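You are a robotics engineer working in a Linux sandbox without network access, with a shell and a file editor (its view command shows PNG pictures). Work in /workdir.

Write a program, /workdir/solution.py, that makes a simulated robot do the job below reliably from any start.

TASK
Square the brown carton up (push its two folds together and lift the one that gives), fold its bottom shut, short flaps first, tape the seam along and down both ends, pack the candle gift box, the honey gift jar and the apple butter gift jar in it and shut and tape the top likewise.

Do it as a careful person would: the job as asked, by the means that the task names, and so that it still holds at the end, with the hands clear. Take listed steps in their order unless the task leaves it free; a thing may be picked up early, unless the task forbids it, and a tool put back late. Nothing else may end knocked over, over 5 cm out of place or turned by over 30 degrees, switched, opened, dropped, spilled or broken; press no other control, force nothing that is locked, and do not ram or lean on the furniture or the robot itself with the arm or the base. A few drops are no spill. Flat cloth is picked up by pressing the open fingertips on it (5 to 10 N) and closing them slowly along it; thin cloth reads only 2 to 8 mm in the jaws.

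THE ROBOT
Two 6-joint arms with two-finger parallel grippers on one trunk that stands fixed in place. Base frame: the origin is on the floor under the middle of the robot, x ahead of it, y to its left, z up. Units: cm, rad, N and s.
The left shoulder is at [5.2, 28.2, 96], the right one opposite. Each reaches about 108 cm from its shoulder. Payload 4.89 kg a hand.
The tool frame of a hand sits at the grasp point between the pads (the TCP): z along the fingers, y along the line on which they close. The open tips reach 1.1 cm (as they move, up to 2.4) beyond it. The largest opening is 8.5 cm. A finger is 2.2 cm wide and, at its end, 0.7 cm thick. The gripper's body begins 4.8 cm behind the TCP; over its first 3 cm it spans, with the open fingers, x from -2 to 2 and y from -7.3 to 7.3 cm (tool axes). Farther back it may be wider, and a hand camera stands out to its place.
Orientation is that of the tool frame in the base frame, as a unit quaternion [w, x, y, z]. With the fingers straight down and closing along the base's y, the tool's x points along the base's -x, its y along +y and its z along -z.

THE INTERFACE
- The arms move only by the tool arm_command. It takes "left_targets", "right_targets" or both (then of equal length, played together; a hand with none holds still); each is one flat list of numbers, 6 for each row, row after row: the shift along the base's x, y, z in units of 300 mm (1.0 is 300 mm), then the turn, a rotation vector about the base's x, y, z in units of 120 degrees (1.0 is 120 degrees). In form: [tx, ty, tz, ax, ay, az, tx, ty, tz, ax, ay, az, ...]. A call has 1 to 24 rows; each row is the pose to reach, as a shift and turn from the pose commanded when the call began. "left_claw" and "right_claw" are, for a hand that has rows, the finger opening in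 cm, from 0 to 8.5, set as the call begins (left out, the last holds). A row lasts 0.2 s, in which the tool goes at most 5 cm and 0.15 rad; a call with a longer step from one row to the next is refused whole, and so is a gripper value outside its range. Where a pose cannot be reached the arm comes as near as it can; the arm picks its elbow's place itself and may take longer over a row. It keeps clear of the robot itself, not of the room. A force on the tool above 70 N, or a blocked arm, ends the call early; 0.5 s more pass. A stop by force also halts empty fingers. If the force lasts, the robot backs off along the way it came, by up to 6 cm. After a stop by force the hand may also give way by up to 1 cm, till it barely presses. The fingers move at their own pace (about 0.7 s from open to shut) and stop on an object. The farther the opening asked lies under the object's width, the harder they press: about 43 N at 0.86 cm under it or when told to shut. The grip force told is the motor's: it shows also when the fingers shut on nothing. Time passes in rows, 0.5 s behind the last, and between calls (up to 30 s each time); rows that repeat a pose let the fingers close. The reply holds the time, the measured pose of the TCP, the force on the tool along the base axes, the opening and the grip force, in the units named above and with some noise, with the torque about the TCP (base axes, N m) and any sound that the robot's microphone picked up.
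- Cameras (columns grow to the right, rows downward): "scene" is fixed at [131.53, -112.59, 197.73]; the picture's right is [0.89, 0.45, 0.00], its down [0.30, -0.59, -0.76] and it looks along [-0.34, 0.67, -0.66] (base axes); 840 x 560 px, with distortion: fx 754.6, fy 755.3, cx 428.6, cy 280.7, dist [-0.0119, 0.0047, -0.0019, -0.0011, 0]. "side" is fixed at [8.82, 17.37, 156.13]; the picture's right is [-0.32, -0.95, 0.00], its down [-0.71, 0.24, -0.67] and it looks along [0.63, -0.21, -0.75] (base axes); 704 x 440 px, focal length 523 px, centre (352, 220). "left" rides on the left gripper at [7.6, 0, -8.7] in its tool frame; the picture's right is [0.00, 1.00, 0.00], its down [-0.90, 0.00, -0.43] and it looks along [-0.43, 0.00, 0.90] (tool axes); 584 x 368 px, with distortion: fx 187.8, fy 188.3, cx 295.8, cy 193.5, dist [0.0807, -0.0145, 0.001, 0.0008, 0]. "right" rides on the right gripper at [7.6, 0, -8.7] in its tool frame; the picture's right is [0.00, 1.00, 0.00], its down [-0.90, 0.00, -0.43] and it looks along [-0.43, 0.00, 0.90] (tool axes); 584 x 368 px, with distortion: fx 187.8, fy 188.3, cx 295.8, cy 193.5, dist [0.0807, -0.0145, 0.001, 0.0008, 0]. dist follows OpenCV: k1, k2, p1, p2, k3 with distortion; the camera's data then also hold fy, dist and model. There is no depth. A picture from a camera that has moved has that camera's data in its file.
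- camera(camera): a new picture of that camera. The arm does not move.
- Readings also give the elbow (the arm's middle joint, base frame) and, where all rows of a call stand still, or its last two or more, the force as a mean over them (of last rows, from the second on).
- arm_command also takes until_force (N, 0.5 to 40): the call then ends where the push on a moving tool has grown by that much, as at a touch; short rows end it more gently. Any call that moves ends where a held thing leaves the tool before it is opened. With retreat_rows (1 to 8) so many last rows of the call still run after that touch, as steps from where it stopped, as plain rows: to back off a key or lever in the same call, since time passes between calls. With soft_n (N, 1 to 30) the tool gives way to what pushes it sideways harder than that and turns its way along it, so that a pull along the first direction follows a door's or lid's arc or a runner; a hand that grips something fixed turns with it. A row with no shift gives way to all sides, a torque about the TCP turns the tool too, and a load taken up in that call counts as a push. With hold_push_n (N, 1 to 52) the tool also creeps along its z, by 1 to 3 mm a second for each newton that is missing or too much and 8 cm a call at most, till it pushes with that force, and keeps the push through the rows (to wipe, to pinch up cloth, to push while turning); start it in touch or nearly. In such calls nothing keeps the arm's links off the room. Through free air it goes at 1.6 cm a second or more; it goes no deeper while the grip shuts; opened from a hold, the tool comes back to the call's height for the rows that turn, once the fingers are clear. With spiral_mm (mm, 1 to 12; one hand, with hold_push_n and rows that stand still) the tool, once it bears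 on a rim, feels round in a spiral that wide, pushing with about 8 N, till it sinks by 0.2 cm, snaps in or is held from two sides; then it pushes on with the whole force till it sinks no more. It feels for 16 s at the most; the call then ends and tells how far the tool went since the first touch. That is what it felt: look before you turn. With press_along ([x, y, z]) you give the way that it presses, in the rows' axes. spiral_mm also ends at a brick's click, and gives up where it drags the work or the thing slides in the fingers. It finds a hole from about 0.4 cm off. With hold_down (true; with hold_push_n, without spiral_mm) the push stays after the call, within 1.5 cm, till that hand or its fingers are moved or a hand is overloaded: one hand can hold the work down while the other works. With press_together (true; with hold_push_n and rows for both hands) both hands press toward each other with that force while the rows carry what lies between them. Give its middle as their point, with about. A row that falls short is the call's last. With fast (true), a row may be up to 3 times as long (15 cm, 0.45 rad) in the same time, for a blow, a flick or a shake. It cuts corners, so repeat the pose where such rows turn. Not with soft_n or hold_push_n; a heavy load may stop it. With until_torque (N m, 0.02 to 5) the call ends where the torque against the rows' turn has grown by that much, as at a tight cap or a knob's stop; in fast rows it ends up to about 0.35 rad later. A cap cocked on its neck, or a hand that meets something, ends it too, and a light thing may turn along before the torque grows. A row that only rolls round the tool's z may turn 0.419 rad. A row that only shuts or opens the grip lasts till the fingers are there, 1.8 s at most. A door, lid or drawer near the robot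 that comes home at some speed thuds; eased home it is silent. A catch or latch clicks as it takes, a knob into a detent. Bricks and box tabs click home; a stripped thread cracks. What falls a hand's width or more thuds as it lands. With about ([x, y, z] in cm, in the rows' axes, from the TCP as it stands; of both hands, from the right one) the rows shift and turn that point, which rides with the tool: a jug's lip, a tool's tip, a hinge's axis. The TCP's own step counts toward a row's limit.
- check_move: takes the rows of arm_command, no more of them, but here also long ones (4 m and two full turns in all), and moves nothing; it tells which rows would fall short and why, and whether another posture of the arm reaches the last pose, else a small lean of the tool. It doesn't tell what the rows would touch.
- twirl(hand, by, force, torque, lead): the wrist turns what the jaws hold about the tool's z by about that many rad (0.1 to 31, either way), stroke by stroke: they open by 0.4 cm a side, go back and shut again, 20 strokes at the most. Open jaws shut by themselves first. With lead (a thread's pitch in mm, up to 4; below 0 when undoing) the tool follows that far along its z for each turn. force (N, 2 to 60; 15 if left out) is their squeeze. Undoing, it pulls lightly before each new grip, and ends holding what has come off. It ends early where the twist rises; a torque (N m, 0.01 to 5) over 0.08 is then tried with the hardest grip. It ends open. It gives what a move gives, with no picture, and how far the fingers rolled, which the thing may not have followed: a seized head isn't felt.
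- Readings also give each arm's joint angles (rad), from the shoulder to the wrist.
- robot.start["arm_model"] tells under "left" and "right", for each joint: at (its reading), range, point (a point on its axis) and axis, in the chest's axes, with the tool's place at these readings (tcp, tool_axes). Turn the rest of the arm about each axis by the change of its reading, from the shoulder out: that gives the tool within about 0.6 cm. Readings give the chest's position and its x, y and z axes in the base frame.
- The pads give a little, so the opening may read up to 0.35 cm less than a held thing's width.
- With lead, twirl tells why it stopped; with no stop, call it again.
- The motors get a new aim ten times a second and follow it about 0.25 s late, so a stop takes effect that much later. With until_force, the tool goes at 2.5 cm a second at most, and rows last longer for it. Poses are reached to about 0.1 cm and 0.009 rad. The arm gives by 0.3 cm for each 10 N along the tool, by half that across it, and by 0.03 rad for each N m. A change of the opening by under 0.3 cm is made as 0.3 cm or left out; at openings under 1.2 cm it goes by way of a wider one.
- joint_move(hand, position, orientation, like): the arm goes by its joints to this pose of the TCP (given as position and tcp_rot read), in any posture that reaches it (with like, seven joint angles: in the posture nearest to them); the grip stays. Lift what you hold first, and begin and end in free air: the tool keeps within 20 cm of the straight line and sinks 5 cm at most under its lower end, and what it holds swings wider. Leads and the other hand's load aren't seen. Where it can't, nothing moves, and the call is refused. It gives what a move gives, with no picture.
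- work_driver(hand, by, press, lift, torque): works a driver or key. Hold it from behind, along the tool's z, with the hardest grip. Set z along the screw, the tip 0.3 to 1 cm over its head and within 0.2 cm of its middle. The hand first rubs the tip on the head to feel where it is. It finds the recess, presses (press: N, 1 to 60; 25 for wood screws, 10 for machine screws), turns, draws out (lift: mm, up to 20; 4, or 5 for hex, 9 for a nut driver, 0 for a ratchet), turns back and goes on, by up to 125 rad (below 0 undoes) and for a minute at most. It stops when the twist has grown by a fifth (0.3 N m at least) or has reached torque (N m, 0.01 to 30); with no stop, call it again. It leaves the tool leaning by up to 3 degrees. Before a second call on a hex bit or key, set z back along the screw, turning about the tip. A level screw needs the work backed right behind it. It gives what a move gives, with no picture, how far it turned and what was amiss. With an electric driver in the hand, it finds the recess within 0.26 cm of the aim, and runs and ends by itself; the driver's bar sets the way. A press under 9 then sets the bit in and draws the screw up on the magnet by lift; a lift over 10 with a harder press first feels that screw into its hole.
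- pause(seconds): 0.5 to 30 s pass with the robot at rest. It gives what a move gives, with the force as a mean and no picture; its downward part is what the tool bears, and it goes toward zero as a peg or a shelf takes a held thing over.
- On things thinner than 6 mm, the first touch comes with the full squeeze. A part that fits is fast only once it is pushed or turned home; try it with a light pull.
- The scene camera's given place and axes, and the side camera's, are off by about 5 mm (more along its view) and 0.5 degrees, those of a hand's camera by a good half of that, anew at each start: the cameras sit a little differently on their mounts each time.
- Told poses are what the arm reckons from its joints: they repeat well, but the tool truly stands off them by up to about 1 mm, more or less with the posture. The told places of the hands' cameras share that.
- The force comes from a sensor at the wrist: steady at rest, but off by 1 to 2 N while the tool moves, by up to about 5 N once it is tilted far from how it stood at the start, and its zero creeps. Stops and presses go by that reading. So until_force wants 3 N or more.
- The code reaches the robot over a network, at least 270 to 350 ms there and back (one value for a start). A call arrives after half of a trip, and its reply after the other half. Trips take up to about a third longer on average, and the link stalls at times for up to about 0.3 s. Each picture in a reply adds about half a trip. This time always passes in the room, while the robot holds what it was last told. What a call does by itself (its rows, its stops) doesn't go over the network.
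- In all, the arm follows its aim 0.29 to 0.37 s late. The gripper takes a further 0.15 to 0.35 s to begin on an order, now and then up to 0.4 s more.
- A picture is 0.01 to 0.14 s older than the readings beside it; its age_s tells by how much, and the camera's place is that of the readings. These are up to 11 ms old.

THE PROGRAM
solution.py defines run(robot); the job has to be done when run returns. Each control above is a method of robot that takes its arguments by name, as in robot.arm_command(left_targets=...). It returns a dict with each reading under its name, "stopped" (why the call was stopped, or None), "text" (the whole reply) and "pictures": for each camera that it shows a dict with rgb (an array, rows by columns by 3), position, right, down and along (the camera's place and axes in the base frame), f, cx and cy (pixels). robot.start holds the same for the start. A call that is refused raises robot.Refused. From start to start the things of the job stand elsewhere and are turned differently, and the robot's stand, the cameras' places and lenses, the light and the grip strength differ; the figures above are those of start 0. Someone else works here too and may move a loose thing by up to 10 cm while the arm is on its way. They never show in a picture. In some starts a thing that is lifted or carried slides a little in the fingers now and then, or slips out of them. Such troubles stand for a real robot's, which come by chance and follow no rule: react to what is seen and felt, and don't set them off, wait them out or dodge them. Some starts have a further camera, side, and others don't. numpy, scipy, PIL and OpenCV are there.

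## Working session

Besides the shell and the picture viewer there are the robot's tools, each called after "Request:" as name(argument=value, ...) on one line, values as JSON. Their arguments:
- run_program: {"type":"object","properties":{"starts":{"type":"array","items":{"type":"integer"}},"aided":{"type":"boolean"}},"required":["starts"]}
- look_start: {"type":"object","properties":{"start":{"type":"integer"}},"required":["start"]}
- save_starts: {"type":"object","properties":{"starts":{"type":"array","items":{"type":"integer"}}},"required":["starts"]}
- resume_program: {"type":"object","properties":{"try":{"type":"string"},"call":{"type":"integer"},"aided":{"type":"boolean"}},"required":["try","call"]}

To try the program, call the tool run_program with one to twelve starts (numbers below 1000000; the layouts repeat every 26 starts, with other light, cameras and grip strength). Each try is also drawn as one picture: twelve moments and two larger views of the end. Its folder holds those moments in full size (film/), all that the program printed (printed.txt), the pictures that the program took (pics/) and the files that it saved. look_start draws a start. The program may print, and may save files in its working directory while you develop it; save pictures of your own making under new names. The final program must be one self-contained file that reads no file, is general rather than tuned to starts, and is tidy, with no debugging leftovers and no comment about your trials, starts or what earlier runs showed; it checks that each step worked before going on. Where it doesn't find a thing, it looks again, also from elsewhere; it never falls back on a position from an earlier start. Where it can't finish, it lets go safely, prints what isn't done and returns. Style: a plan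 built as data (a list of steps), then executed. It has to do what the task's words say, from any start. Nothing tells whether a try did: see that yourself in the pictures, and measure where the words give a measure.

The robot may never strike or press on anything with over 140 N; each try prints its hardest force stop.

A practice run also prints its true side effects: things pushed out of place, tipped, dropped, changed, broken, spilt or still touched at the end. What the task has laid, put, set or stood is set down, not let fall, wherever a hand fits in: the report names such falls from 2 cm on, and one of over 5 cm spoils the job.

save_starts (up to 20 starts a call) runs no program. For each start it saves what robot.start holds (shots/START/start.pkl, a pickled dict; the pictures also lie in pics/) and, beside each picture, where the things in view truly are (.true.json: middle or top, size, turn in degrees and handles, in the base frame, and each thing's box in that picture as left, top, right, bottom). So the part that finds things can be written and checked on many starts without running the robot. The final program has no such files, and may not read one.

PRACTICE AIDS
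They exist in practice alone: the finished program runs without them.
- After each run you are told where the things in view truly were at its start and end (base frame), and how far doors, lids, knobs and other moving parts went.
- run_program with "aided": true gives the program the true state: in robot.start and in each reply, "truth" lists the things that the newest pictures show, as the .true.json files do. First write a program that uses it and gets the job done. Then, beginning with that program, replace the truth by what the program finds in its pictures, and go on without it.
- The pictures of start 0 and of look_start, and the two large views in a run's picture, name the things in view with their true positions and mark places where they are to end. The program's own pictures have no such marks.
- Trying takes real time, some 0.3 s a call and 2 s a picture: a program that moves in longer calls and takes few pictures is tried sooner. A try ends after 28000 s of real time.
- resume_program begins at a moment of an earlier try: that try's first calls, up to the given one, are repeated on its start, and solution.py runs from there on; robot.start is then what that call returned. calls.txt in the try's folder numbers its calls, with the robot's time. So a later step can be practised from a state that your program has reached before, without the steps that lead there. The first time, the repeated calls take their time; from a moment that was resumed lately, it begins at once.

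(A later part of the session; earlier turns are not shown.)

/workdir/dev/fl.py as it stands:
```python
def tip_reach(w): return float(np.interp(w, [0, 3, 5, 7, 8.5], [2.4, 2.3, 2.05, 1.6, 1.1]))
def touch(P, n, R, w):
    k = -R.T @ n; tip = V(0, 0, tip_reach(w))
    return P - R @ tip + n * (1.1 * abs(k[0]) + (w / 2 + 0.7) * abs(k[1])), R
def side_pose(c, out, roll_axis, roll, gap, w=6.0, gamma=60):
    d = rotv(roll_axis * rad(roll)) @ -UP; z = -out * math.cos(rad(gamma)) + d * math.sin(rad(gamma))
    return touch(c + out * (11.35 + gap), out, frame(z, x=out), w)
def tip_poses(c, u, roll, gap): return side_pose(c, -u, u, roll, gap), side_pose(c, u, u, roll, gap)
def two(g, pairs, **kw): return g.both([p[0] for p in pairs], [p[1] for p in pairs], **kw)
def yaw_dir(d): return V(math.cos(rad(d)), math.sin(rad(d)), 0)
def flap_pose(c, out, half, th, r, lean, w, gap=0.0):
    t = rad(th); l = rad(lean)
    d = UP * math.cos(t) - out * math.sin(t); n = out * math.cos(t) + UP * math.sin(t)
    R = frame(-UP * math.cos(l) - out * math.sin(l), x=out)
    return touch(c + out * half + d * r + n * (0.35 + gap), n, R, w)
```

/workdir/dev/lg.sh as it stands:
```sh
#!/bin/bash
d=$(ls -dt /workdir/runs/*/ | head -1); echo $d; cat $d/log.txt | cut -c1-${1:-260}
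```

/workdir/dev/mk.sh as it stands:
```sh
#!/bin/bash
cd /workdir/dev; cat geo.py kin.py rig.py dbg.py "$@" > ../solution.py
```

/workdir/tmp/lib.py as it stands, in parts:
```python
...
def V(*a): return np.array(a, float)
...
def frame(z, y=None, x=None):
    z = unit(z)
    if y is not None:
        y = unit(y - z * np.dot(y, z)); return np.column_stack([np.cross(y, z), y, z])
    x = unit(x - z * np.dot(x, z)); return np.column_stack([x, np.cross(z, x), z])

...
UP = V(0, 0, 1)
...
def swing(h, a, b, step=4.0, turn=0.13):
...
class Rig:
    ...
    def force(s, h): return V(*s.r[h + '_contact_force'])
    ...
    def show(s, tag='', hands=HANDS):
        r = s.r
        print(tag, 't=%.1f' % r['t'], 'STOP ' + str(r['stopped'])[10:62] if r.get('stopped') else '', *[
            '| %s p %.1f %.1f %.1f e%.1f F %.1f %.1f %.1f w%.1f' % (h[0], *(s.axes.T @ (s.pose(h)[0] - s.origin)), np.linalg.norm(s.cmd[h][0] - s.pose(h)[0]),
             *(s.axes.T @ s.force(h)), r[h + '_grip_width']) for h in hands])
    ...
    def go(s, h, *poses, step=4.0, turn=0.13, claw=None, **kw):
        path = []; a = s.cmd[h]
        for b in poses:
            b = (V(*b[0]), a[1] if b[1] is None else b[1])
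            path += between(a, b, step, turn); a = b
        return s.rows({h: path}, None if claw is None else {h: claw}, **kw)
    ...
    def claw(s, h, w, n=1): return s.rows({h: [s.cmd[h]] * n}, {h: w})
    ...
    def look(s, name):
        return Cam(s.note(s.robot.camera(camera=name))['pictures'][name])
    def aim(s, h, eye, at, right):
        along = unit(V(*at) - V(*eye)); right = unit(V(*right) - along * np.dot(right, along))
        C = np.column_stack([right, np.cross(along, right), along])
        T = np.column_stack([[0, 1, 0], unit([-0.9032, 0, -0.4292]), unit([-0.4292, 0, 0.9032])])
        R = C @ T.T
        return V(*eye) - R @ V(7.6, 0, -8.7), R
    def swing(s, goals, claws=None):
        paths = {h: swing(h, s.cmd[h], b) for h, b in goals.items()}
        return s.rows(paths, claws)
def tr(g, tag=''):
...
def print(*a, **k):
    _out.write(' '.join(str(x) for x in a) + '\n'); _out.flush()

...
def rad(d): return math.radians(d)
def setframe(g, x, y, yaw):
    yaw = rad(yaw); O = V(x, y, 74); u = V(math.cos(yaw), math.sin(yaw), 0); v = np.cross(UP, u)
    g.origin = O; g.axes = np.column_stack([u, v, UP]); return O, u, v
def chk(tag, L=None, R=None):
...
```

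```bash
cd /workdir/dev; for f in e4 e5 e6 e7 e8 e9 e10 e11 e14 e16; do echo "#### $f"; cat $f.py; done; ls ../runs | tail -5; cat ../runs/040_start18/calls.txt | tail -20
```

```text
#### e4
def run(robot):
    g = Rig(robot); O, u, v = cframe(g)
    p, R = g.aim('right', (88, -38, 108), (112, -36, 76), (0, 1, 0))
    g.go('right', (p, R)); g.look('right')
    take_gun(g)
    P = V(101, -41, 74 + 1.25)
    g.shift('right', (-10, 0, 20))
    g.rows({'right': swing('right', g.cmd['right'], gun_pose(P + UP * 12, -u, 0))}); g.show(); ft(g)
    g.go('right', gun_pose(P + UP * 3, -u, 0)); g.show(); ft(g)
    e = P - u * 8 + v * 20 + UP * 10
    p, R = g.aim('left', V(85, -8, 95), P + UP * 4 - u * 8, -u); pq(g, 'left', p, R)
    p, R = g.aim('left', V(85, -8, 95), P + UP * 4 - u * 8, u); pq(g, 'left', p, R)
    g.look('right'); g.look('scene'); g.look('side'); print(g.truth['red tape gun'])
    g.shift('right', (0, 0, -5), step=0.3, until_force=6); g.show(); ft(g)
    g.shift('right', (0, 0, -0.2)); g.show(); ft(g); g.look('right')
    for k in range(7):
        g.shift('right', -u * 2, step=0.5); g.show(); ft(g)
    g.look('right'); g.look('scene'); g.look('side')
    print([t for t in g.truth.values() if 'tape' in t['name']])
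#### e5
def run(robot):
    g = Rig(robot); O, u, v = setframe(g, 72, -9.8, -39)
    for al, off, pen in ((0, -1, 0.6), ):
        P = O - u * 3.5 + UP * 2.2 + v * off
        g.go('right', gun_pose(P + UP * 6, -v, al), gun_pose(P + UP * 1.5, -v, al)); g.show('al %d' % al); ft(g)
        g.shift('right', (0, 0, -4), step=0.3, until_force=6); g.show()
        g.shift('right', (0, 0, -pen)); g.show(); ft(g)
        for k in range(3):
            g.shift('right', -v * 2, step=0.5); g.show(); ft(g); tr(g)
        g.shift('right', (0, 0, 5), step=0.5); g.show(); ft(g); tr(g)
        g.look('scene'); g.look('right'); g.look('side')
#### e6
def run(robot):
    g = Rig(robot); O, u, v = setframe(g, 69.5, -8.1, -39)
    c0 = O + UP * 7.85; c1 = V(68, -2, 74 + 13.05); u1 = yaw_dir(-45)
    r0 = 55
    chk('a', *tip_poses(c0, u, r0, 0)); chk('b', *tip_poses(c1, u1, r0 - 90, 0))
    g.shift('right', u * 3)
    two(g, [tip_poses(c0 + UP * 5, u, 20, 5), tip_poses(c0, u, r0, 2)], claws={'left': 6, 'right': 6}); g.show()
    two(g, [tip_poses(c0, u, r0, 0.3)], step=0.5); g.show(); tr(g)
    two(g, [tip_poses(c0, u, r0, -0.3)], step=0.2); g.show(); tr(g); g.look('scene')
    P = []
    for k in np.linspace(0, 1, 13):
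        a = rad(90 * k); c = c0 + (c1 - c0) * k; c[2] = 74 + 7.85 * math.cos(a) + 13.05 * math.sin(a) + 1.5
        P.append(tip_poses(c, yaw_dir(-39 - 6 * k), r0 - 90 * k, -0.3))
    two(g, P, step=1.5); g.show(); tr(g); g.look('scene')
    two(g, [tip_poses(c1, u1, r0 - 90, -0.3)], step=0.4); g.show(); tr(g)
    two(g, [tip_poses(c1, u1, r0 - 90, 0.5), tip_poses(c1, u1, r0 - 90, 3)], step=0.6); g.show(); tr(g); g.look('scene')
    print([t for t in g.r['truth'] if 'wall' in t['name'] or t['name'] == 'brown carton' or 'inside' in t['name']])
#### e7
def run(robot):
    g = Rig(robot); O, u, v = setframe(g, 69.7, -1.7, -44)
    c = O + UP * 18.6
    def lp(th, r=4.5, gap=0.0): return flap_pose(c, v, 7.5, th, r, 25, 6, gap), flap_pose(c, -v, 7.5, th, r, 25, 6, gap)
    for th in (0, 90): chk(th, *lp(th))
    up = lambda P, d: [(p + UP * d, R) for p, R in P]
    two(g, [up([g.cmd['left'], g.cmd['right']], 8)])
    a = up(lp(0, 5.5, 3), 5)
    g.swing({'left': a[0], 'right': a[1]}, claws={'left': 6, 'right': 6}); g.show()
    two(g, [lp(0, 5.5, 3), lp(0, 5.5, 1.0)]); g.show()
    for a, b in ((0, 15), (15, 30), (30, 60), (60, 80), (80, 90), (90, 95), (95, 100), (100, 105), (105, 110)):
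        two(g, [lp(th, 5.5 - th / 100) for th in range(a, b + 1, 5)], step=0.6); g.show(b); tr(g)
        if max(abs(g.force(h)[2]) for h in HANDS) > 16: break
    g.look('scene'); g.note(robot.pause(seconds=15)); g.show()
    two(g, [lp(th, 4.6) for th in range(b, 19, -5)], step=0.7); g.show(); tr(g)
    g.look('scene')
#### e8
def run(robot):
    g = Rig(robot); O, u, v = setframe(g, 69.9, -1.8, -44)
    c = O + UP * 18.45
    def lp(th, r=4.5, gap=0.0): return flap_pose(c, v, 7.5, th, r, 25, 6, gap), flap_pose(c, -v, 7.5, th, r, 25, 6, gap)
    two(g, [lp(th, 4.6) for th in range(65, 19, -5)] + [lp(20, 6, 3)], step=0.9); g.show(); tr(g)
    up = lambda P, d: [(p + UP * d, R) for p, R in P]
    two(g, [up([g.cmd['left'], g.cmd['right']], 6)]); g.look('scene'); tr(g)
    p, R = g.aim('right', (88, -38, 108), (112, -36, 76), (0, 1, 0))
    g.go('right', (V(75, -35, 108), None)); g.swing({'right': (p, R)}); g.look('right')
    take_gun(g)
    g.shift('right', (-15, -8, 20))
    g.swing({'right': gun_pose(c + u * 20 + UP * 2, -u, 0)}); g.show(); ft(g)
    R = frame(-UP * math.cos(rad(25)) + u * math.sin(rad(25)), x=-u)
    def hp(th, r=5.6):
        w = min(8.5, 2 * (7.5 - r * math.sin(rad(th)) + 0.35 * math.cos(rad(th))))
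        return touch(c - u * 3 + UP * (r * math.cos(rad(th)) + 0.35 * math.sin(rad(th))), UP, R, w), w
    g.swing({'left': (hp(30)[0][0] + UP * 5, R)}, claws={'left': 8.5}); g.look('left')
    for th in (30, 40, 47, 55, 65, 80, 90):
        P, w = hp(th); g.go('left', P, claw=w, step=0.4); g.show('%d %.1f' % (th, w)); tr(g)
    g.shift('left', (0, 0, -0.6), step=0.3); g.show(); tr(g); g.look('scene')
#### e9
def run(robot):
    g = Rig(robot); O, u, v = setframe(g, 69.9, -1.8, -44)
    top = 18.85
    g.go('right', gun_pose(O + u * 15 + UP * (top - 5.5), -u, 0)); g.show(); ft(g)
    g.shift('right', -u * 4, step=0.25, until_force=3); g.show(); ft(g)
    g.shift('right', -u * 0.6); g.show(); ft(g); g.look('scene')
    for k in range(3):
        g.shift('right', UP * 1.5, step=0.5); g.show(); ft(g)
    g.look('scene'); g.look('right'); g.look('side'); tr(g)
    print([t for t in g.truth.values() if 'tape' in t['name']])
#### e10
def run(robot):
    g = Rig(robot); O, u, v = setframe(g, 69.9, -1.8, -44)
    top = 18.85; r = 1.25
    g.cmd['right'] = (g.pose('right')[0], gun_pose(O, -u, 0)[1])
    g.shift('left', (0, 0, -0.6)); g.show()
    def at(x, z, al=0): return gun_pose(O + u * x + UP * z, -u, al)
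    def corner(x0, a, pen): return x0 + (r - pen) * math.cos(rad(a)), top + (r - pen) * math.sin(rad(a))
    g.go('right', at(12.0, top), step=0.4); g.show(); ft(g)
    for a in (30, 60, 90):
        g.go('right', at(*corner(11.3, a, 0.5)), step=0.25); g.show(a); ft(g)
    for x in (9, 6, 3):
        g.go('right', at(x, top + r - 0.5), step=0.6); g.show(x); ft(g); tr(g)
    g.look('scene')
    g.shift('left', (0, 0, 3), step=0.5); g.show(); tr(g)
    g.shift('left', -u * 25 + v * 10 + UP * 5); g.show(); tr(g)
    for x, al in ((0, 5), (-4, 20), (-8, 35), (-11, 45)):
        g.go('right', at(x, top + r - 0.5, al), step=1.2); g.show(x); ft(g); tr(g)
    g.look('scene'); g.look('side'); g.look('right')
#### e11
def run(robot):
    g = Rig(robot); O, u, v = setframe(g, 69.9, -1.8, -44)
    top = 18.85; r = 1.25
    def at(x, z, al=0): return gun_pose(O + u * x + UP * z, -u, al)
    g.cmd['right'] = at(3, top + r - 0.5)
    R = frame(-UP - v * math.tan(rad(55)) + u * math.tan(rad(50)), x=v)
    P = touch(O + v * 5.8 - u * 4 + UP * top, UP, R, 0)
    g.swing({'left': (P[0] + v * 8 + UP * 4 - u * 6, R)}, claws={'left': 0})
    g.go('left', (P[0] + UP * 1.5, R)); g.show()
    g.go('left', (P[0] - UP * 0.9, R), step=0.3); g.show()
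    for x, al in ((-4, 20), (-10, 35)):
        g.go('right', at(x, top + r - 0.55, al), step=1.2); g.show(x); ft(g)
    def corner(x0, a, pen): return x0 + (r - pen) * math.cos(rad(a)), top + (r - pen) * math.sin(rad(a))
    for a, pen, al in ((90, 0.5, 35), (120, 0.35, 40), (150, 0.3, 45), (180, 0.3, 50)):
        g.go('right', at(*corner(-11.35, a, pen), al), step=0.25); g.show(a); ft(g)
    for z in (1.5, 4, 6):
        g.go('right', at(-12.3, top - z, 56), step=0.5); g.show(z); ft(g)
    g.look('side'); g.look('right'); tr(g)
    for al in (50, 45, 40, 35, 30):
        g.go('right', at(-12.3 - max(0, 50 - al) * 0.035, top - 6, al), step=0.8); g.show(al); ft(g)
    g.shift('right', -u * 5, step=0.5); g.show(); ft(g)
    g.look('scene'); g.look('side'); g.look('right'); tr(g)
#### e14
def run(robot):
    g = Rig(robot); O, u, v = setframe(g, 69.9, -1.8, -44)
    top = 18.85; r = 1.25; t = -u
    g.cmd['right'] = (g.pose('right')[0] - UP * 0.4, gun_pose(O, t, 20)[1])
    g.go('right', roll_pose(O, t, -10.6, top, 90, 6, 35), step=1.0); g.show()
    g.go('right', *[roll_pose(O, t, *edge(-11.5, top + 0.1, phi, 0.2), phi, 0, al) for phi, al in ((90, 38), (120, 44), (150, 50), (180, 56))], roll_pose(O, t, -11.5, top - 1.4, 180, 0, 56), step=0.4); g.show()
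    f0 = g.force('right') @ u
    x = -11.15
    for z in (1.4, 1.4, 2.4, 3.5, 5, 6):
        g.go('right', roll_pose(O, t, x, top - z, 180, 6, 56), step=0.5); g.show((z, round(x, 2)))
        x += 0.05 * (6 - (f0 - g.force('right') @ u))
    for al in (52, 48, 46, 44, 43, 42, 41, 40, 39, 38):
        r = g.go('right', roll_pose(O, t, x, top - 6, 180, 3, al), step=0.4); g.show(al)
        if 'snap' in r['text']: break
    g.shift('right', -u * 4, step=1); g.show(); g.shift('right', UP * 10, step=2)
    g.shift('left', (0, 0, 4), step=1)
    g.shift('right', -v * 14 + u * 40, step=2)
    P = g.aim('left', O - u * 24 + v * 3 + UP * 29, O - u * 11.35 + UP * 12, -v)
    g.go('left', (g.cmd['left'][0] + UP * 8 - u * 15, None)); g.swing({'left': P}, claws={'left': 8.5}); g.show(); g.look('left'); g.look('scene')
#### e16
def pivot_poses(c, u, rl, rr, gap): return side_pose(c, -u, u, rl, gap), side_pose(c, u, u, rr, gap, w=0)
def run(robot):
    g = Rig(robot); O, u, v = setframe(g, 69.9, -1.8, -44)
    g.shift('left', (0, 0, 12))
    a = yaw_dir(43); G = np.column_stack([a, np.cross(UP, a), UP]); p, R = tool_of_gun(V(101.8, -37.9, 76.9), G)
    g.go('right', (V(88, -35, 112), None), step=2); g.rows({'right': swing('right', g.cmd['right'], (p + UP * 14, R), 2, 0.1)})
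    g.go('right', (p + UP * 2, R), step=2); g.go('right', (p - UP * 1, R), step=0.4, until_force=4); g.show()
    g.claw('right', 6, 3); g.shift('right', -R[:, 2] * 4 + UP * 6); g.go('right', (V(88, -22, 104), None))
    def turn(h0, h1, ext0, ext1, sg):
        c0 = O + UP * h0; c1 = O + UP * h1
        A = pivot_poses(c0 + UP * 8, u, 45 * sg, 22 + 22 * sg, 5)
        g.swing({'left': A[0], 'right': A[1]}, claws={'left': 6, 'right': 0}); g.show()
        two(g, [pivot_poses(c0, u, 45 * sg, 22 + 22 * sg, 2)]); g.look('left'); g.look('right')
        two(g, [pivot_poses(c0, u, 45 * sg, 22 + 22 * sg, -0.35)], step=0.4); g.show(); tr(g)
        P = []
        for k in np.linspace(0, 1, 13):
            a = rad(90 * k); c = O + UP * (ext0 * math.cos(a) + ext1 * math.sin(a) + 1.5)
            P.append(pivot_poses(c, u, (45 - 90 * k) * sg, 22 + (22 - 44 * k) * sg, -0.35))
        two(g, P, step=1.5); g.show(); g.look('scene'); tr(g)
        two(g, [pivot_poses(c1, u, -45 * sg, 22 - 22 * sg, -0.35)], step=0.4); g.show()
        two(g, [pivot_poses(c1, u, -45 * sg, 22 - 22 * sg, 0.5), pivot_poses(c1, u, -45 * sg, 22 - 22 * sg, 3)], step=0.6); g.look('scene'); tr(g)
        two(g, [pivot_poses(c1 + UP * 8, u, -45 * sg, 22 - 22 * sg, 5)])
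        print([(t['name'][13:], t['centre'], t['yaw'], t.get('tilt')) for t in g.r['truth'] if 'wall' in t['name'] or 'inside' in t['name']])
    turn(13.05, 7.85, 13.05, 7.85, 1)
    turn(7.85, 6.3, 7.85, 6.3, 1)
    g.look('scene'); g.look('left'); g.look('right'); print(g.r['truth'])
036_start18
037_start18
038_start18
039_start18
040_start18
145 405.2 s arm_command
146 409.2 s arm_command
147 411.4 s arm_command
148 413.8 s arm_command
149 416.0 s arm_command
150 417.6 s arm_command
151 420.1 s arm_command
152 425.8 s arm_command
153 430.0 s arm_command
154 431.5 s arm_command
155 431.8 s camera
156 432.3 s camera
157 434.6 s arm_command
158 440.4 s arm_command
159 441.6 s arm_command
160 442.0 s camera
161 443.9 s arm_command
162 446.2 s arm_command
163 446.6 s camera
164 448.3 s arm_command
```

```bash
cd /workdir; cat tmp/x1.py; cat dev/sheet.py dev/crop.py; ls shots/0 shots/0/pics; python3 -c "
import json;print(json.dumps(json.load(open('shots/0/pics/'+sorted(__import__('os').listdir('shots/0/pics'))[-1])))[:1500])"
```

```text
from lib import *
def marg(L,R):
    B={};m={}
    for h,x in (('left',L),('right',R)):
        if x is None: continue
        r=arm_balls(h,*x)
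        if r is None: return {'reach':-99}
        B[h],q,re=r
        m['reach']=min(m.get('reach',99),re)
        m['joint']=min(m.get('joint',99),20*np.minimum(q-LIMITS[:,0],LIMITS[:,1]-q)[[0,1,3,4,5]].min(),20*(LIMITS[2,1]-q[2]),20*(abs(math.sin(q[4]))-0.15))
        m['low']=min(m.get('low',99),(B[h][:-4,2]-B[h][:-4,3]).min()-74)
    if len(B)==2:
        a,b=B['left'],B['right']; m['gap']=(np.linalg.norm(a[:,None,:3]-b[None,:,:3],axis=2)-a[:,None,3]-b[None,:,3]).min()-4
    return m
def phases(O,u):
    v=np.cross(UP,u); t=-u; P={}
    P['sq']=[((O-u*13+UP*2,frame(-UP,x=-u)),(O+u*29+UP*2,frame(-UP,x=u))),((O-u*13+UP*2,frame(-UP,x=-u)),fold_pose(O,u,105,0,1.6,45))]
    for name,r0 in (('tip45',45),('tip60',60)):
        P[name]=[tip_poses(O+UP*z,u,r,2) for z,r in ((7.85,r0),(13,r0-90),(6.3,r0-90))]
    for top in (18.85,12.2):
        c=O+UP*(top-0.4); k='B' if top>15 else 'T'
        P['short'+k]=[(flap_pose(c,-u,11,th,5,22,3,g),flap_pose(c,u,11,th,5,22,3,g)) for th,g in ((0,3),(140,0))]
        P['long'+k]=[(flap_pose(c,v,7.5,th,5,25,6,g),flap_pose(c,-v,7.5,th,5,25,6,g)) for th,g in ((0,3),(90,0))]
        R=frame(-UP*math.cos(rad(25))+u*math.sin(rad(25)),x=-u); H=touch(c-u*3,UP,R,3.8)
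        R=frame(-UP-v*math.tan(rad(55))+u*math.tan(rad(50)),x=v); Pn=touch(c+v*5.8-u*4,UP,R,0)
        P['far'+k]=[(H,roll_pose(O,t,14,top-6,0,0,0)),(H,roll_pose(O,t,3,top,90,0,0))]
        P['near'+k]=[(Pn,roll_pose(O,t,-11,top-1,180,0,56)),(Pn,roll_pose(O,t,-13,top-6,180,0,56)),(Pn,roll_pose(O,t,-4,top,90,0,20))]
    return P
if __name__=='__main__':
  for x,y,yaw in ((70,-2,-44),(66,-6,-45),(72,-10,-45),(66,-6,-55),(66,-6,-35),(62,0,-45),(72,-12,-35),(72,-12,-60),(50,-25,-45),(48,-20,-60),(50,-22,-30)):
    out=[]
    for k,ps in phases(V(x,y,74),yaw_dir(yaw)).items():
        ms=[(val,key) for L,R in ps for key,val in marg(L,R).items()]
        val,key=min(ms); out.append('%s %.0f%s'%(k,val,key[0]))
    print((x,y,yaw),' '.join(out))
import sys,glob,cv2,numpy as np,os
# usage: sheet.py run_dir pattern cols scale [first last]
d=sys.argv[1]
if d=='last': d=sorted(glob.glob('/workdir/runs/*'),key=os.path.getmtime)[-1]
elif not os.path.isdir(d): d=sorted(glob.glob('/workdir/runs/%s*'%d))[-1]
pat=sys.argv[2]; cols=int(sys.argv[3]); sc=float(sys.argv[4])
fs=sorted(f for p in pat.split(',') for f in glob.glob(f'{d}/pics/*{p}.png') if not os.path.basename(f).startswith('000'))
fs.sort(key=lambda f:int(os.path.basename(f).split('_')[0]))
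if len(sys.argv)>5: fs=fs[int(sys.argv[5]):(int(sys.argv[6]) if len(sys.argv)>6 else None)]
ims=[]
for f in fs:
    im=cv2.imread(f); im=cv2.resize(im,None,fx=sc,fy=sc,interpolation=cv2.INTER_CUBIC if sc>1 else cv2.INTER_AREA)
    cv2.putText(im,os.path.basename(f)[:-4],(5,18),0,0.6,(0,255,255),2); ims.append(im)
H=max(i.shape[0] for i in ims); W=max(i.shape[1] for i in ims)
ims=[cv2.copyMakeBorder(i,0,H-i.shape[0],0,W-i.shape[1],0) for i in ims]
while len(ims)%cols: ims.append(ims[0]*0)
cv2.imwrite('/workdir/tmp/a.png',np.vstack([np.hstack(ims[i:i+cols]) for i in range(0,len(ims),cols)]))
print(d,len(fs))
import sys,glob,cv2,numpy as np,os
# usage: crop.py run pattern x0 x1 y0 y1 scale cols [first last]
d=sys.argv[1]
if d=='last': d=sorted(glob.glob('/workdir/runs/*'),key=os.path.getmtime)[-1]
elif not os.path.isdir(d): d=sorted(glob.glob('/workdir/runs/%s*'%d))[-1]
pat=sys.argv[2]; x0,x1,y0,y1=map(int,sys.argv[3:7]); sc=float(sys.argv[7]); cols=int(sys.argv[8])
fs=sorted(f for p in pat.split(',') for f in glob.glob(f'{d}/pics/*{p}.png') if not os.path.basename(f).startswith('000'))
fs.sort(key=lambda f:int(os.path.basename(f).split('_')[0]))
if len(sys.argv)>9: fs=fs[int(sys.argv[9]):(int(sys.argv[10]) if len(sys.argv)>10 else None)]
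ims=[]
for f in fs:
    im=cv2.imread(f)[y0:y1,x0:x1]; im=cv2.resize(im,None,fx=sc,fy=sc,interpolation=cv2.INTER_CUBIC if sc>1 else cv2.INTER_AREA)
    cv2.putText(im,os.path.basename(f)[:-4],(5,18),0,0.6,(0,255,255),2); ims.append(im)
while len(ims)%cols: ims.append(ims[0]*0)
cv2.imwrite('/workdir/tmp/a.png',np.vstack([np.hstack(ims[i:i+cols]) for i in range(0,len(ims),cols)]))
print(d,len(fs))
shots/0:
pics
start.pkl

shots/0/pics:
000_left.json
000_left.png
000_left.true.json
000_right.json
000_right.png
000_right.true.json
000_scene.json
000_scene.png
000_scene.true.json
000_side.json
000_side.png
000_side.true.json
{"time_s": 0.0, "things": [{"name": "brown carton", "centre": [76.7, -4.6, 74.2], "size": [22.0, 11.1, 0.4], "yaw": -45.0, "tilt": 0, "foot_top_z": [74.0, 74.3], "box": [299, 218, 382, 273]}, {"name": "candle gift box", "centre": [64.0, 22.7, 75.6], "size": [12.0, 4.8, 3.2], "yaw": 66.0, "tilt": 0, "foot_top_z": [74.0, 77.2], "box": [190, 290, 264, 326]}, {"name": "brown carton inside", "top": [73.2, -8.1, 81.8], "size": [20.8, 13.8], "yaw": -45.0}, {"name": "honey gift jar", "centre": [59.3, -0.3, 77.0], "size": [5.4, 5.3, 6.0], "yaw": 151.0, "tilt": 0, "foot_top_z": [74.0, 80.0], "box": [342, 268, 372, 310]}, {"name": "apple butter gift jar", "centre": [46.3, 17.0, 77.0], "size": [5.4, 5.3, 6.0], "yaw": 174.0, "tilt": 0, "foot_top_z": [74.0, 80.0], "box": [262, 360, 299, 407]}, {"name": "brown carton back bottom flap", "centre": [80.7, -21.8, 75.1], "handles": [[81.1, -26.5, 75.1]], "moves": "turns", "axis": [0.71, -0.71, 0.0], "pivot": [83.4, -19.1, 75.1], "now": 0.0, "shut_open": [90.0, 0.0], "box": [382, 155, 450, 229]}, {"name": "brown carton right bottom flap", "centre": [83.4, -24.0, 74.4], "handles": [[79.6, -24.4, 74.4]], "moves": "turns", "axis":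 [-0.71, 0.71, -0.03], "pivot": [86.1, -21.3, 74.4], "now": -0.0, "shut_open": [90.0, 0.0]}, {"name": "brown carton front bottom flap", "centre": [70.1, -11.2, 74.2], "handles": [[65.5, -10.8, 74.2]], "moves": "turns", "axis": [-0.71, 0.71, 0.0], "pivot": [72.8, -8.5, 74.2], "now": 0.0, "shut_open": [90.0, 0.0], "box": [371
```

View /workdir/start0/pics/000_scene.png

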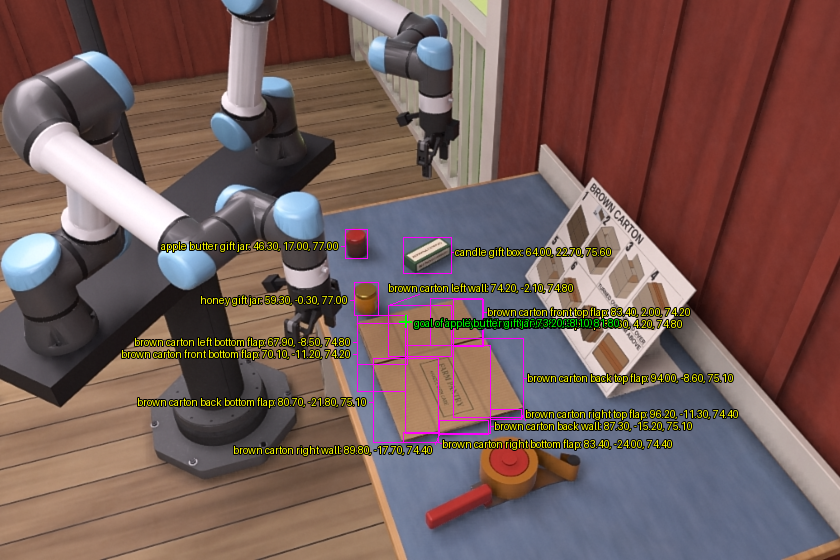

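```bash
cd /workdir; cat runs/040_start18/log.txt | tail -12 | cut -c1-250; python3 - <<'E'
import json
t=json.load(open('shots/18/pics/000_scene.true.json'))
for k in t['things']:
    if 'carton' not in k['name'] : print(k)
E
python3 dev/sheet.py 040 scene 2 0.8 -2
```

```text
 t=413.8 STOP  row 8 (right hand): the force on the tool changed b | l p -19.9 1.4 30.3 e0.1 F 1.9 0.7 -2.7 w8.5 | r p 48.2 -0.3 3.3 e0.0 F 1.5 -0.4 -2.0 w2.2
 t=430.0  | l p -18.2 -1.2 22.2 e0.1 F 2.1 0.7 0.0 w6.0 | r p 18.5 -1.4 22.6 e0.0 F 2.4 1.0 -0.1 w0.0
 t=434.6  | l p -13.1 -1.1 14.2 e0.3 F -10.8 0.7 -0.1 w6.0 | r p 13.6 -1.5 14.7 e0.5 F 13.7 0.8 -0.3 w0.0
   T  wall 89.9 bot 90 90 90 90 top -0 -0 1 1 c [64.6, -7.3, 87.2] -44.0 90 
 t=441.6  | l p -13.1 1.1 10.4 e0.3 F -10.5 -0.2 -2.2 w6.1 | r p 13.6 -0.0 11.5 e0.4 F 11.9 1.9 -1.5 w0.0
   T  wall 89.9 bot 90 90 90 90 top -0 -0 1 1 c [69.8, -2.0, 91.0] -45.0 179 
 t=443.9  | l p -13.1 1.1 9.1 e0.2 F -11.3 1.2 1.4 w6.1 | r p 13.6 -0.0 10.1 e0.5 F 12.8 1.8 -1.1 w0.0
   T  wall 89.9 bot 90? 90 90 90 top -0 -0 1 1 c [69.8, -1.9, 89.5] -45.0 180 
{'name': 'candle gift box', 'centre': [52.3, 15.0, 75.6], 'size': [12.0, 4.8, 3.2], 'yaw': 80.0, 'tilt': 0, 'foot_top_z': [74.0, 77.2], 'box': [366, 208, 414, 260]}
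{'name': 'honey gift jar', 'centre': [37.5, 8.6, 77.0], 'size': [5.4, 5.3, 6.0], 'yaw': 74.0, 'tilt': 0, 'foot_top_z': [74.0, 80.0], 'box': [300, 215, 326, 253]}
{'name': 'apple butter gift jar', 'centre': [46.7, 2.0, 77.0], 'size': [5.4, 5.3, 6.0], 'yaw': -151.0, 'tilt': 0, 'foot_top_z': [74.0, 80.0], 'box': [327, 245, 357, 285]}
{'name': 'leaflet', 'centre': [102.3, 16.4, 87.3], 'size': [42.0, 19.3, 26.5], 'yaw': -49.0, 'tilt': 0, 'foot_top_z': [74.0, 100.5], 'box': [537, 108, 774, 377]}
/workdir/runs/040_start18 2
```

View /workdir/tmp/a.png

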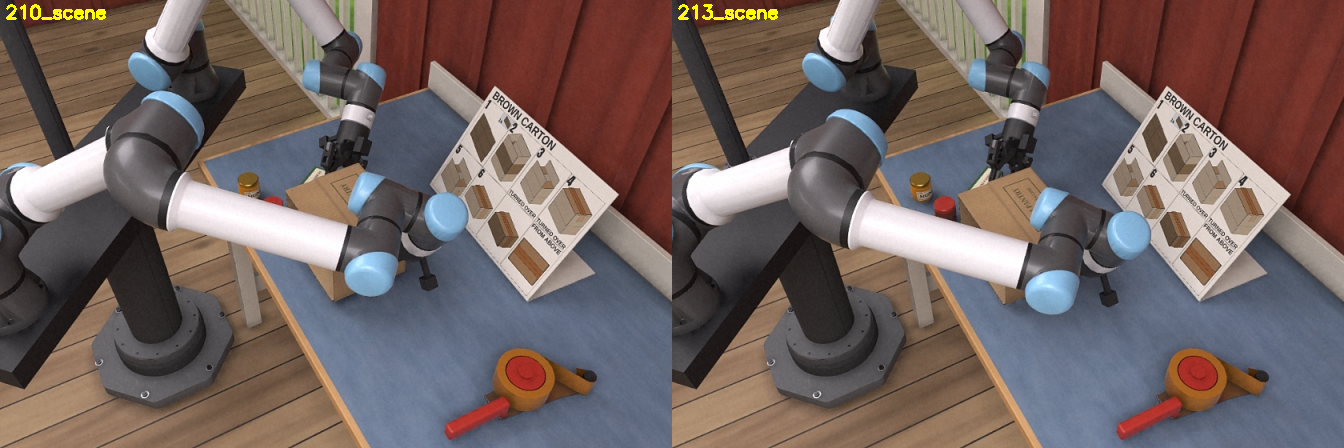

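```bash
cd /workdir/dev; cat > e17.py <<'E'
def pivot_poses(c, u, rl, rr, gap): return side_pose(c, -u, u, rl, gap), side_pose(c, u, u, rr, gap, w=0)
def run(robot):
    g = Rig(robot); O, u, v = setframe(g, 69.8, -1.9, -45)
    def turn(h0, h1, ext0, ext1, sg):
        c0 = O + UP * h0; c1 = O + UP * h1
        A = pivot_poses(c0 + UP * 8, u, 45 * sg, 22 + 22 * sg, 5)
        g.swing({'left': A[0], 'right': A[1]}, claws={'left': 6, 'right': 0}); g.show()
        two(g, [pivot_poses(c0, u, 45 * sg, 22 + 22 * sg, 2)])
        two(g, [pivot_poses(c0, u, 45 * sg, 22 + 22 * sg, -0.35)], step=0.4); g.show(); tr(g)
        P = []
        for k in np.linspace(0, 1, 13):
            a = rad(90 * k); c = O + UP * (ext0 * math.cos(a) + ext1 * math.sin(a) + 1.5)
            P.append(pivot_poses(c, u, (45 - 90 * k) * sg, 22 + (22 - 44 * k) * sg, -0.35))
        two(g, P, step=1.5); g.show(); g.look('scene'); tr(g)
        two(g, [pivot_poses(c1, u, -45 * sg, 22 - 22 * sg, -0.35)], step=0.4); g.show()
        two(g, [pivot_poses(c1, u, -45 * sg, 22 - 22 * sg, 0.5), pivot_poses(c1, u, -45 * sg, 22 - 22 * sg, 3)], step=0.6); g.look('scene'); tr(g)
        two(g, [pivot_poses(c1 + UP * 14, u, -45 * sg, 22 - 22 * sg, 6)])
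    turn(7.85, 6.3, 7.85, 6.3, 1)
    L = g.aim('left', O - u * 22 + UP * 38, O + UP * 8, -v); R = g.aim('right', O + u * 22 - v * 6 + UP * 38, O + UP * 8, v)
    chk('look', L, R)
    L = g.aim('left', O - u * 22 + UP * 38, O + UP * 8, v); R = g.aim('right', O + u * 22 - v * 6 + UP * 38, O + UP * 8, -v)
    chk('look', L, R)
    g.swing({'left': (O - u * 28 + UP * 30, frame(-UP, x=-u)), 'right': (O + u * 26 - v * 5 + UP * 30, frame(-UP, x=u))}, claws={'left': 8.5, 'right': 8.5})
    g.look('scene'); g.look('left'); g.look('right')
    for t in g.truth.values(): print({k: x for k, x in t.items() if k not in ('box', 'moves', 'shut_open')})
E
./mk.sh st.py fl.py gun.py e17.py
```

```text
(no output)
```

Request:
resume_program(try="040_start18", call=164, aided=true)

```text
start 18: the program ran to its end; ended at 474 s after 14 calls; force stops 0; side effects: none; picture: runs/041_start18/film.png
truly, at the start (base frame, cm): brown carton middle [72.0, -9.8, 74.2], turned -39.0 degrees; candle gift box middle [52.3, 15.0, 75.6], turned 80.0 degrees; brown carton inside top [68.8, -13.6, 81.8], turned -39.0 degrees; honey gift jar middle [37.5, 8.6, 77.0], turned 74.0 degrees; apple butter gift jar middle [46.7, 2.0, 77.0], turned -151.0 degrees; brown carton left bottom flap middle [63.6, -14.5, 74.8], turned to 0.0 degrees (shut 90.0, open 0.0); brown carton front bottom flap middle [66.0, -17.0, 74.2], turned to 0.0 degrees (shut 90.0, open 0.0); brown carton left top flap middle [75.0, -0.6, 74.8], turned to 0.0 degrees (shut 90.0, open 0.0); brown carton back bottom flap middle [77.6, -26.5, 75.1], turned to 0.0 degrees (shut 90.0, open 0.0); brown carton front top flap middle [77.9, -2.5, 74.2], turned to 0.0 degrees (shut 90.0, open 0.0); brown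 carton left wall middle [69.3, -7.5, 74.8], turned to 2.0 degrees (shut 90.0, open 0.0); brown carton right bottom flap middle [80.6, -28.5, 74.4], turned to -0.0 degrees (shut 90.0, open 0.0); leaflet middle [102.3, 16.4, 87.3], turned -49.0 degrees
truly, at the end (base frame, cm): brown carton middle [75.1, 3.2, 79.7], turned -46.0 degrees; candle gift box middle [52.3, 15.0, 75.6], turned 80.0 degrees; honey gift jar middle [37.5, 8.6, 77.0], turned 74.0 degrees; apple butter gift jar middle [46.7, 2.0, 77.0], turned -151.0 degrees; brown carton right top flap middle [77.3, -10.2, 88.7], turned to -0.0 degrees (shut 90.0, open 0.0); brown carton left top flap middle [61.8, 6.0, 88.7], turned to -0.0 degrees (shut 90.0, open 0.0); brown carton right wall middle [77.3, -10.3, 79.7], turned to 89.9 degrees (shut 90.0, open 0.0); brown carton left wall middle [61.8, 6.0, 79.7], turned to 89.9 degrees (shut 90.0, open 0.0); brown carton back top flap middle [64.1, -7.4, 89.1], turned to 1.3 degrees (shut 90.0, open 0.0); brown carton front top flap middle [75.1, 3.1, 89.1], turned to 0.5 degrees (shut 90.0, open 0.0); brown carton right bottom flap middle [74.6, -7.5, 74.6], turned to 89.9 degrees (shut 90.0, open 0.0); brown carton back wall middle [64.0, -7.4, 79.7], turned to 90.1 degrees (shut 90.0, open 0.0); brown carton left bottom flap middle [64.5, 3.2, 74.6], turned to 89.9 degrees (shut 90.0, open 0.0); red tape gun middle [107.5, -30.3, 76.9], turned 43.0 degrees; brown carton back bottom flap middle [66.8, -4.8, 74.2], turned to 90.2 degrees (shut 90.0, open 0.0); brown carton front bottom flap middle [72.4, 0.5, 74.2], turned to 90.2 degrees (shut 90.0, open 0.0)
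truly, parts that move: brown carton left bottom flap turns from 90 (shut) to 0 (open) degrees: 0 at the start, 0 to 90 on the way, 89.9 at the end; brown carton front bottom flap turns from 90 (shut) to 0 (open) degrees: 0 at the start, 0 to 90.2 on the way, 90.2 at the end; brown carton left top flap turns from 90 (shut) to 0 (open) degrees: 0 at the start, 0 to 0 on the way, -0 at the end; brown carton back bottom flap turns from 90 (shut) to 0 (open) degrees: 0 at the start, 0 to 90.3 on the way, 90.2 at the end; brown carton front top flap turns from 90 (shut) to 0 (open) degrees: 0 at the start, 0 to 0.7 on the way, 0.5 at the end; brown carton left wall turns from 90 (shut) to 0 (open) degrees: 2 at the start, 2 to 89.9 on the way, 89.9 at the end; brown carton right bottom flap turns from 90 (shut) to 0 (open) degrees: -0 at the start, -0 to 90 on the way, 89.9 at the end; brown carton back wall turns from 90 (shut) to 0 (open) degrees: 90.1 at the start, 90.1 to 90.1 on the way, 90.1 at the end
```

```bash
cd /workdir/dev; ./lg.sh 200; python3 sheet.py last scene,left,right 3 0.7
```

```text
/workdir/runs/041_start18/
 t=452.4  | l p -18.2 -1.1 16.9 e0.0 F 2.2 0.8 0.1 w6.0 | r p 18.4 -1.5 17.4 e0.1 F 1.8 1.2 -0.4 w0.0
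 t=456.2  | l p -13.2 -1.1 8.9 e0.3 F -8.6 0.9 0.1 w6.0 | r p 13.5 -1.5 9.5 e0.4 F 13.4 0.9 -0.2 w0.0
   T  wall 89.9 bot 90 90 90 90 top -0 -0 1 1 c [69.8, -1.9, 89.6] -45.0 180 
 t=463.1  | l p -13.1 1.1 8.8 e0.3 F -10.8 -0.4 -2.2 w6.1 | r p 13.6 -0.0 9.9 e0.4 F 11.7 2.3 -2.0 w0.0
   T  wall 89.9 bot 90 90 90 90 top -0 -0 1 1 c [75.2, 3.2, 81.9] -46.0 90 
 t=465.4  | l p -13.1 1.1 7.3 e0.3 F -11.7 0.1 -2.4 w6.1 | r p 13.6 -0.0 8.4 e0.5 F 12.2 2.5 -1.2 w0.0
   T  wall 89.9 bot 90 90 90 90 top -0 -0 0 1 c [75.1, 3.2, 79.7] -46.0 90 
   chk look l q[0.1 0.2 2.3 3.5 1.  2.8] reach 49.2 low 24.8 r q[-0.1  1.3  0.   0.4  0.8  0.4] reach -0.9 low 22.1 gap 35.0
   chk look l q[ 0.3  0.3  1.6  2.   1.5 -0.5] reach 23.7 low 34.3 r q[ 0.1  0.6  1.   1.6  1.3 -2.1] reach 10.9 low 33.4 gap 22.5
{'name': 'brown carton', 'centre': [75.1, 3.2, 79.7], 'size': [22.0, 11.1, 0.4], 'yaw': -46.0, 'tilt': 90, 'foot_top_z': [74.2, 85.3]}
{'name': 'candle gift box', 'centre': [52.3, 15.0, 75.6], 'size': [12.0, 4.8, 3.2], 'yaw': 80.0, 'tilt': 0, 'foot_top_z': [74.0, 77.2]}
{'name': 'honey gift jar', 'centre': [37.5, 8.6, 77.0], 'size': [5.4, 5.3, 6.0], 'yaw': 74.0, 'tilt': 0, 'foot_top_z': [74.0, 80.0]}
{'name': 'apple butter gift jar', 'centre': [46.7, 2.0, 77.0], 'size': [5.4, 5.3, 6.0], 'yaw': -151.0, 'tilt': 0, 'foot_top_z': [74.0, 80.0]}
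{'name': 'brown carton left wall', 'centre': [61.8, 6.0, 79.7], 'axis': [0.0, 0.0, -1.0], 'pivot': [56.5, 0.6, 79.7], 'now': 89.9}
{'name': 'brown carton right wall', 'centre': [77.3, -10.3, 79.7], 'axis': [0.0, 0.0, -1.0], 'pivot': [82.6, -4.9, 79.7], 'now': 89.9}
{'name': 'brown carton left bottom flap', 'centre': [64.5, 3.2, 74.6], 'handles': [[64.8, -0.6, 74.6]], 'axis': [-0.72, -0.69, 0.0], 'pivot': [61.8, 6.0, 74.6], 'now': 89.9}
{'name': 'brown carton left top flap', 'centre': [61.8, 6.0, 88.7], 'handles': [[61.8, 6.0, 91.7]], 'axis': [0.72, 0.69, 0.0], 'pivot': [61.8, 6.0, 84.9], 'now': -0.0}
{'name': 'brown carton right top flap', 'centre': [77.3, -10.2, 88.7], 'handles': [[77.3, -10.2, 91.7]], 'axis': [-0.72, -0.69, 0.0], 'pivot': [77.3, -10.2, 84.9], 'now': -0.0}
{'name': 'brown carton right bottom flap', 'centre': [74.6, -7.5, 74.6], 'handles': [[74.3, -3.7, 74.6]], 'axis': [0.72, 0.69, 0.0], 'pivot': [77.3, -10.2, 74.6], 'now': 89.9}
{'name': 'brown carton front bottom flap', 'centre': [72.4, 0.5, 74.2], 'handles': [[67.7, 1.1, 74.2]], 'axis': [-0.69, 0.72, 0.0], 'pivot': [75.1, 3.2, 74.2], 'now': 90.2}
{'name': 'brown carton front top flap', 'centre': [75.1, 3.1, 89.1], 'handles': [[75.1, 3.1, 92.1]], 'axis': [0.69, -0.72, 0.0], 'pivot': [75.1, 3.2, 85.3], 'now': 0.5}
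{'name': 'brown carton back bottom flap', 'centre': [66.8, -4.8, 74.2], 'handles': [[71.4, -5.3, 74.2]], 'axis': [0.69, -0.72, 0.0], 'pivot': [64.0, -7.4, 74.2], 'now': 90.2}
{'name': 'brown carton back wall', 'centre': [64.0, -7.4, 79.7], 'axis': [0.0, 0.0, -1.0], 'pivot': [71.7, -15.3, 79.7], 'now': 90.1}
{'name': 'brown carton back top flap', 'centre': [64.1, -7.4, 89.1], 'handles': [[64.1, -7.3, 92.1]], 'axis': [-0.69, 0.72, 0.0], 'pivot': [64.0, -7.4, 85.3], 'now': 1.3}
{'name': 'red tape gun', 'centre': [107.5, -30.3, 76.9], 'size': [30.7, 12.5, 5.8], 'yaw': 43.0, 'tilt': 0, 'foot_top_z': [74.0, 79.8], 'handles': [[101.7, -37.9, 76.9]]}
/workdir/runs/041_start18 5
```

View /workdir/tmp/a.png

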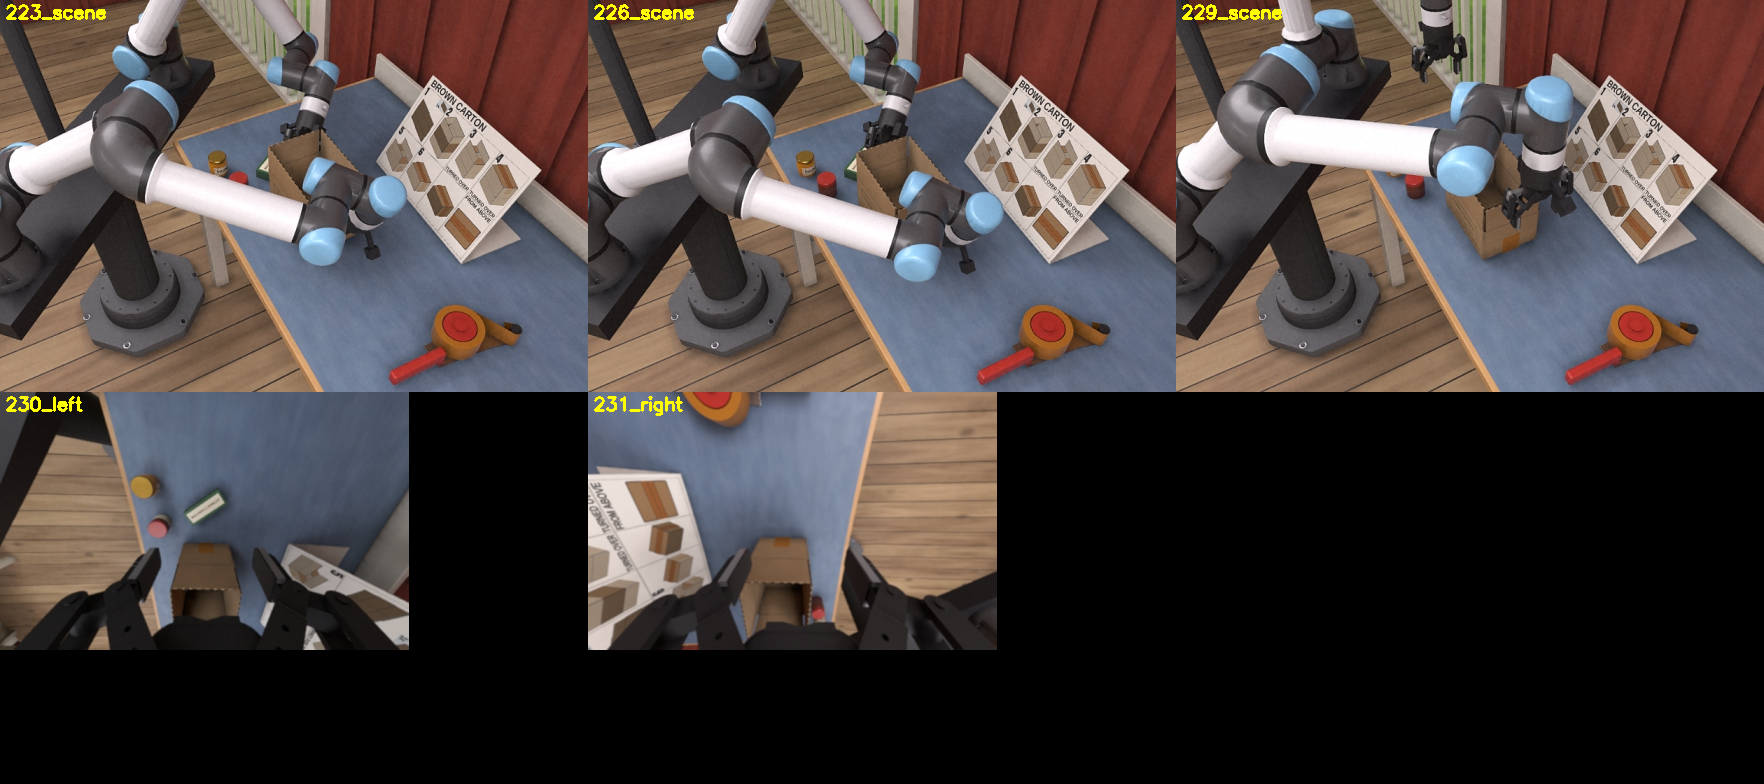

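```bash
cd /workdir/dev; cat > e18.py <<'E'
def run(robot):
    g = Rig(robot); O, u, v = setframe(g, 69.55, -2.1, -46)
    g.go('right', (V(80, -35, 108), None))
    h = 'left'
    for name, P, x, off, z, w, U, Vv in (('candle', V(52.3, 15, 74), -yaw_dir(80), 3, 2.6, 4.8, 3.4, 3), ('honey', V(37.5, 8.6, 74), -v, 0, 4.6, 5.4, -2.9, 3), ('apple', V(46.7, 2, 74), v, 0, 4.6, 5.4, -2.9, -3)):
        R = frame(-UP, x=x); p = P - x * off + UP * z
        g.swing({h: (p + UP * 22, R)}, claws={h: 8.5}); g.go(h, (p + UP * 9, R)); g.look(h)
        g.go(h, (p, R), step=1.5); g.claw(h, w - 0.3, 3); g.show(name, (h,)); print(g.r[h + '_grip_force']); f0 = g.force(h)
        g.go(h, (p + UP * 23, R), step=2.5); g.show('up', (h,)); print(g.force(h) - f0); g.look(h)
        R = frame(-UP, x=-v * np.sign(Vv)); q = O + u * U + v * Vv + UP * (z + 0.75)
        chk(name, (q, R))
        g.swing({h: (q + UP * 22, R)}); g.look(h)
        g.go(h, (q - UP * 0.5, R), step=0.5, until_force=4); g.show('down', (h,)); g.look(h); g.look('side')
        g.claw(h, w + 0.9, 2); g.go(h, (q + UP * 22, R), step=2); g.show('out', (h,)); g.look(h); tr(g)
        print([(t['name'][:6], t['centre'], t.get('tilt')) for t in g.truth.values() if 'gift' in t['name']])
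    g.look('scene')
E
./mk.sh st.py fl.py gun.py e18.py; tail -1 ../runs/041_start18/calls.txt
```

```text
178 473.9 s camera
```

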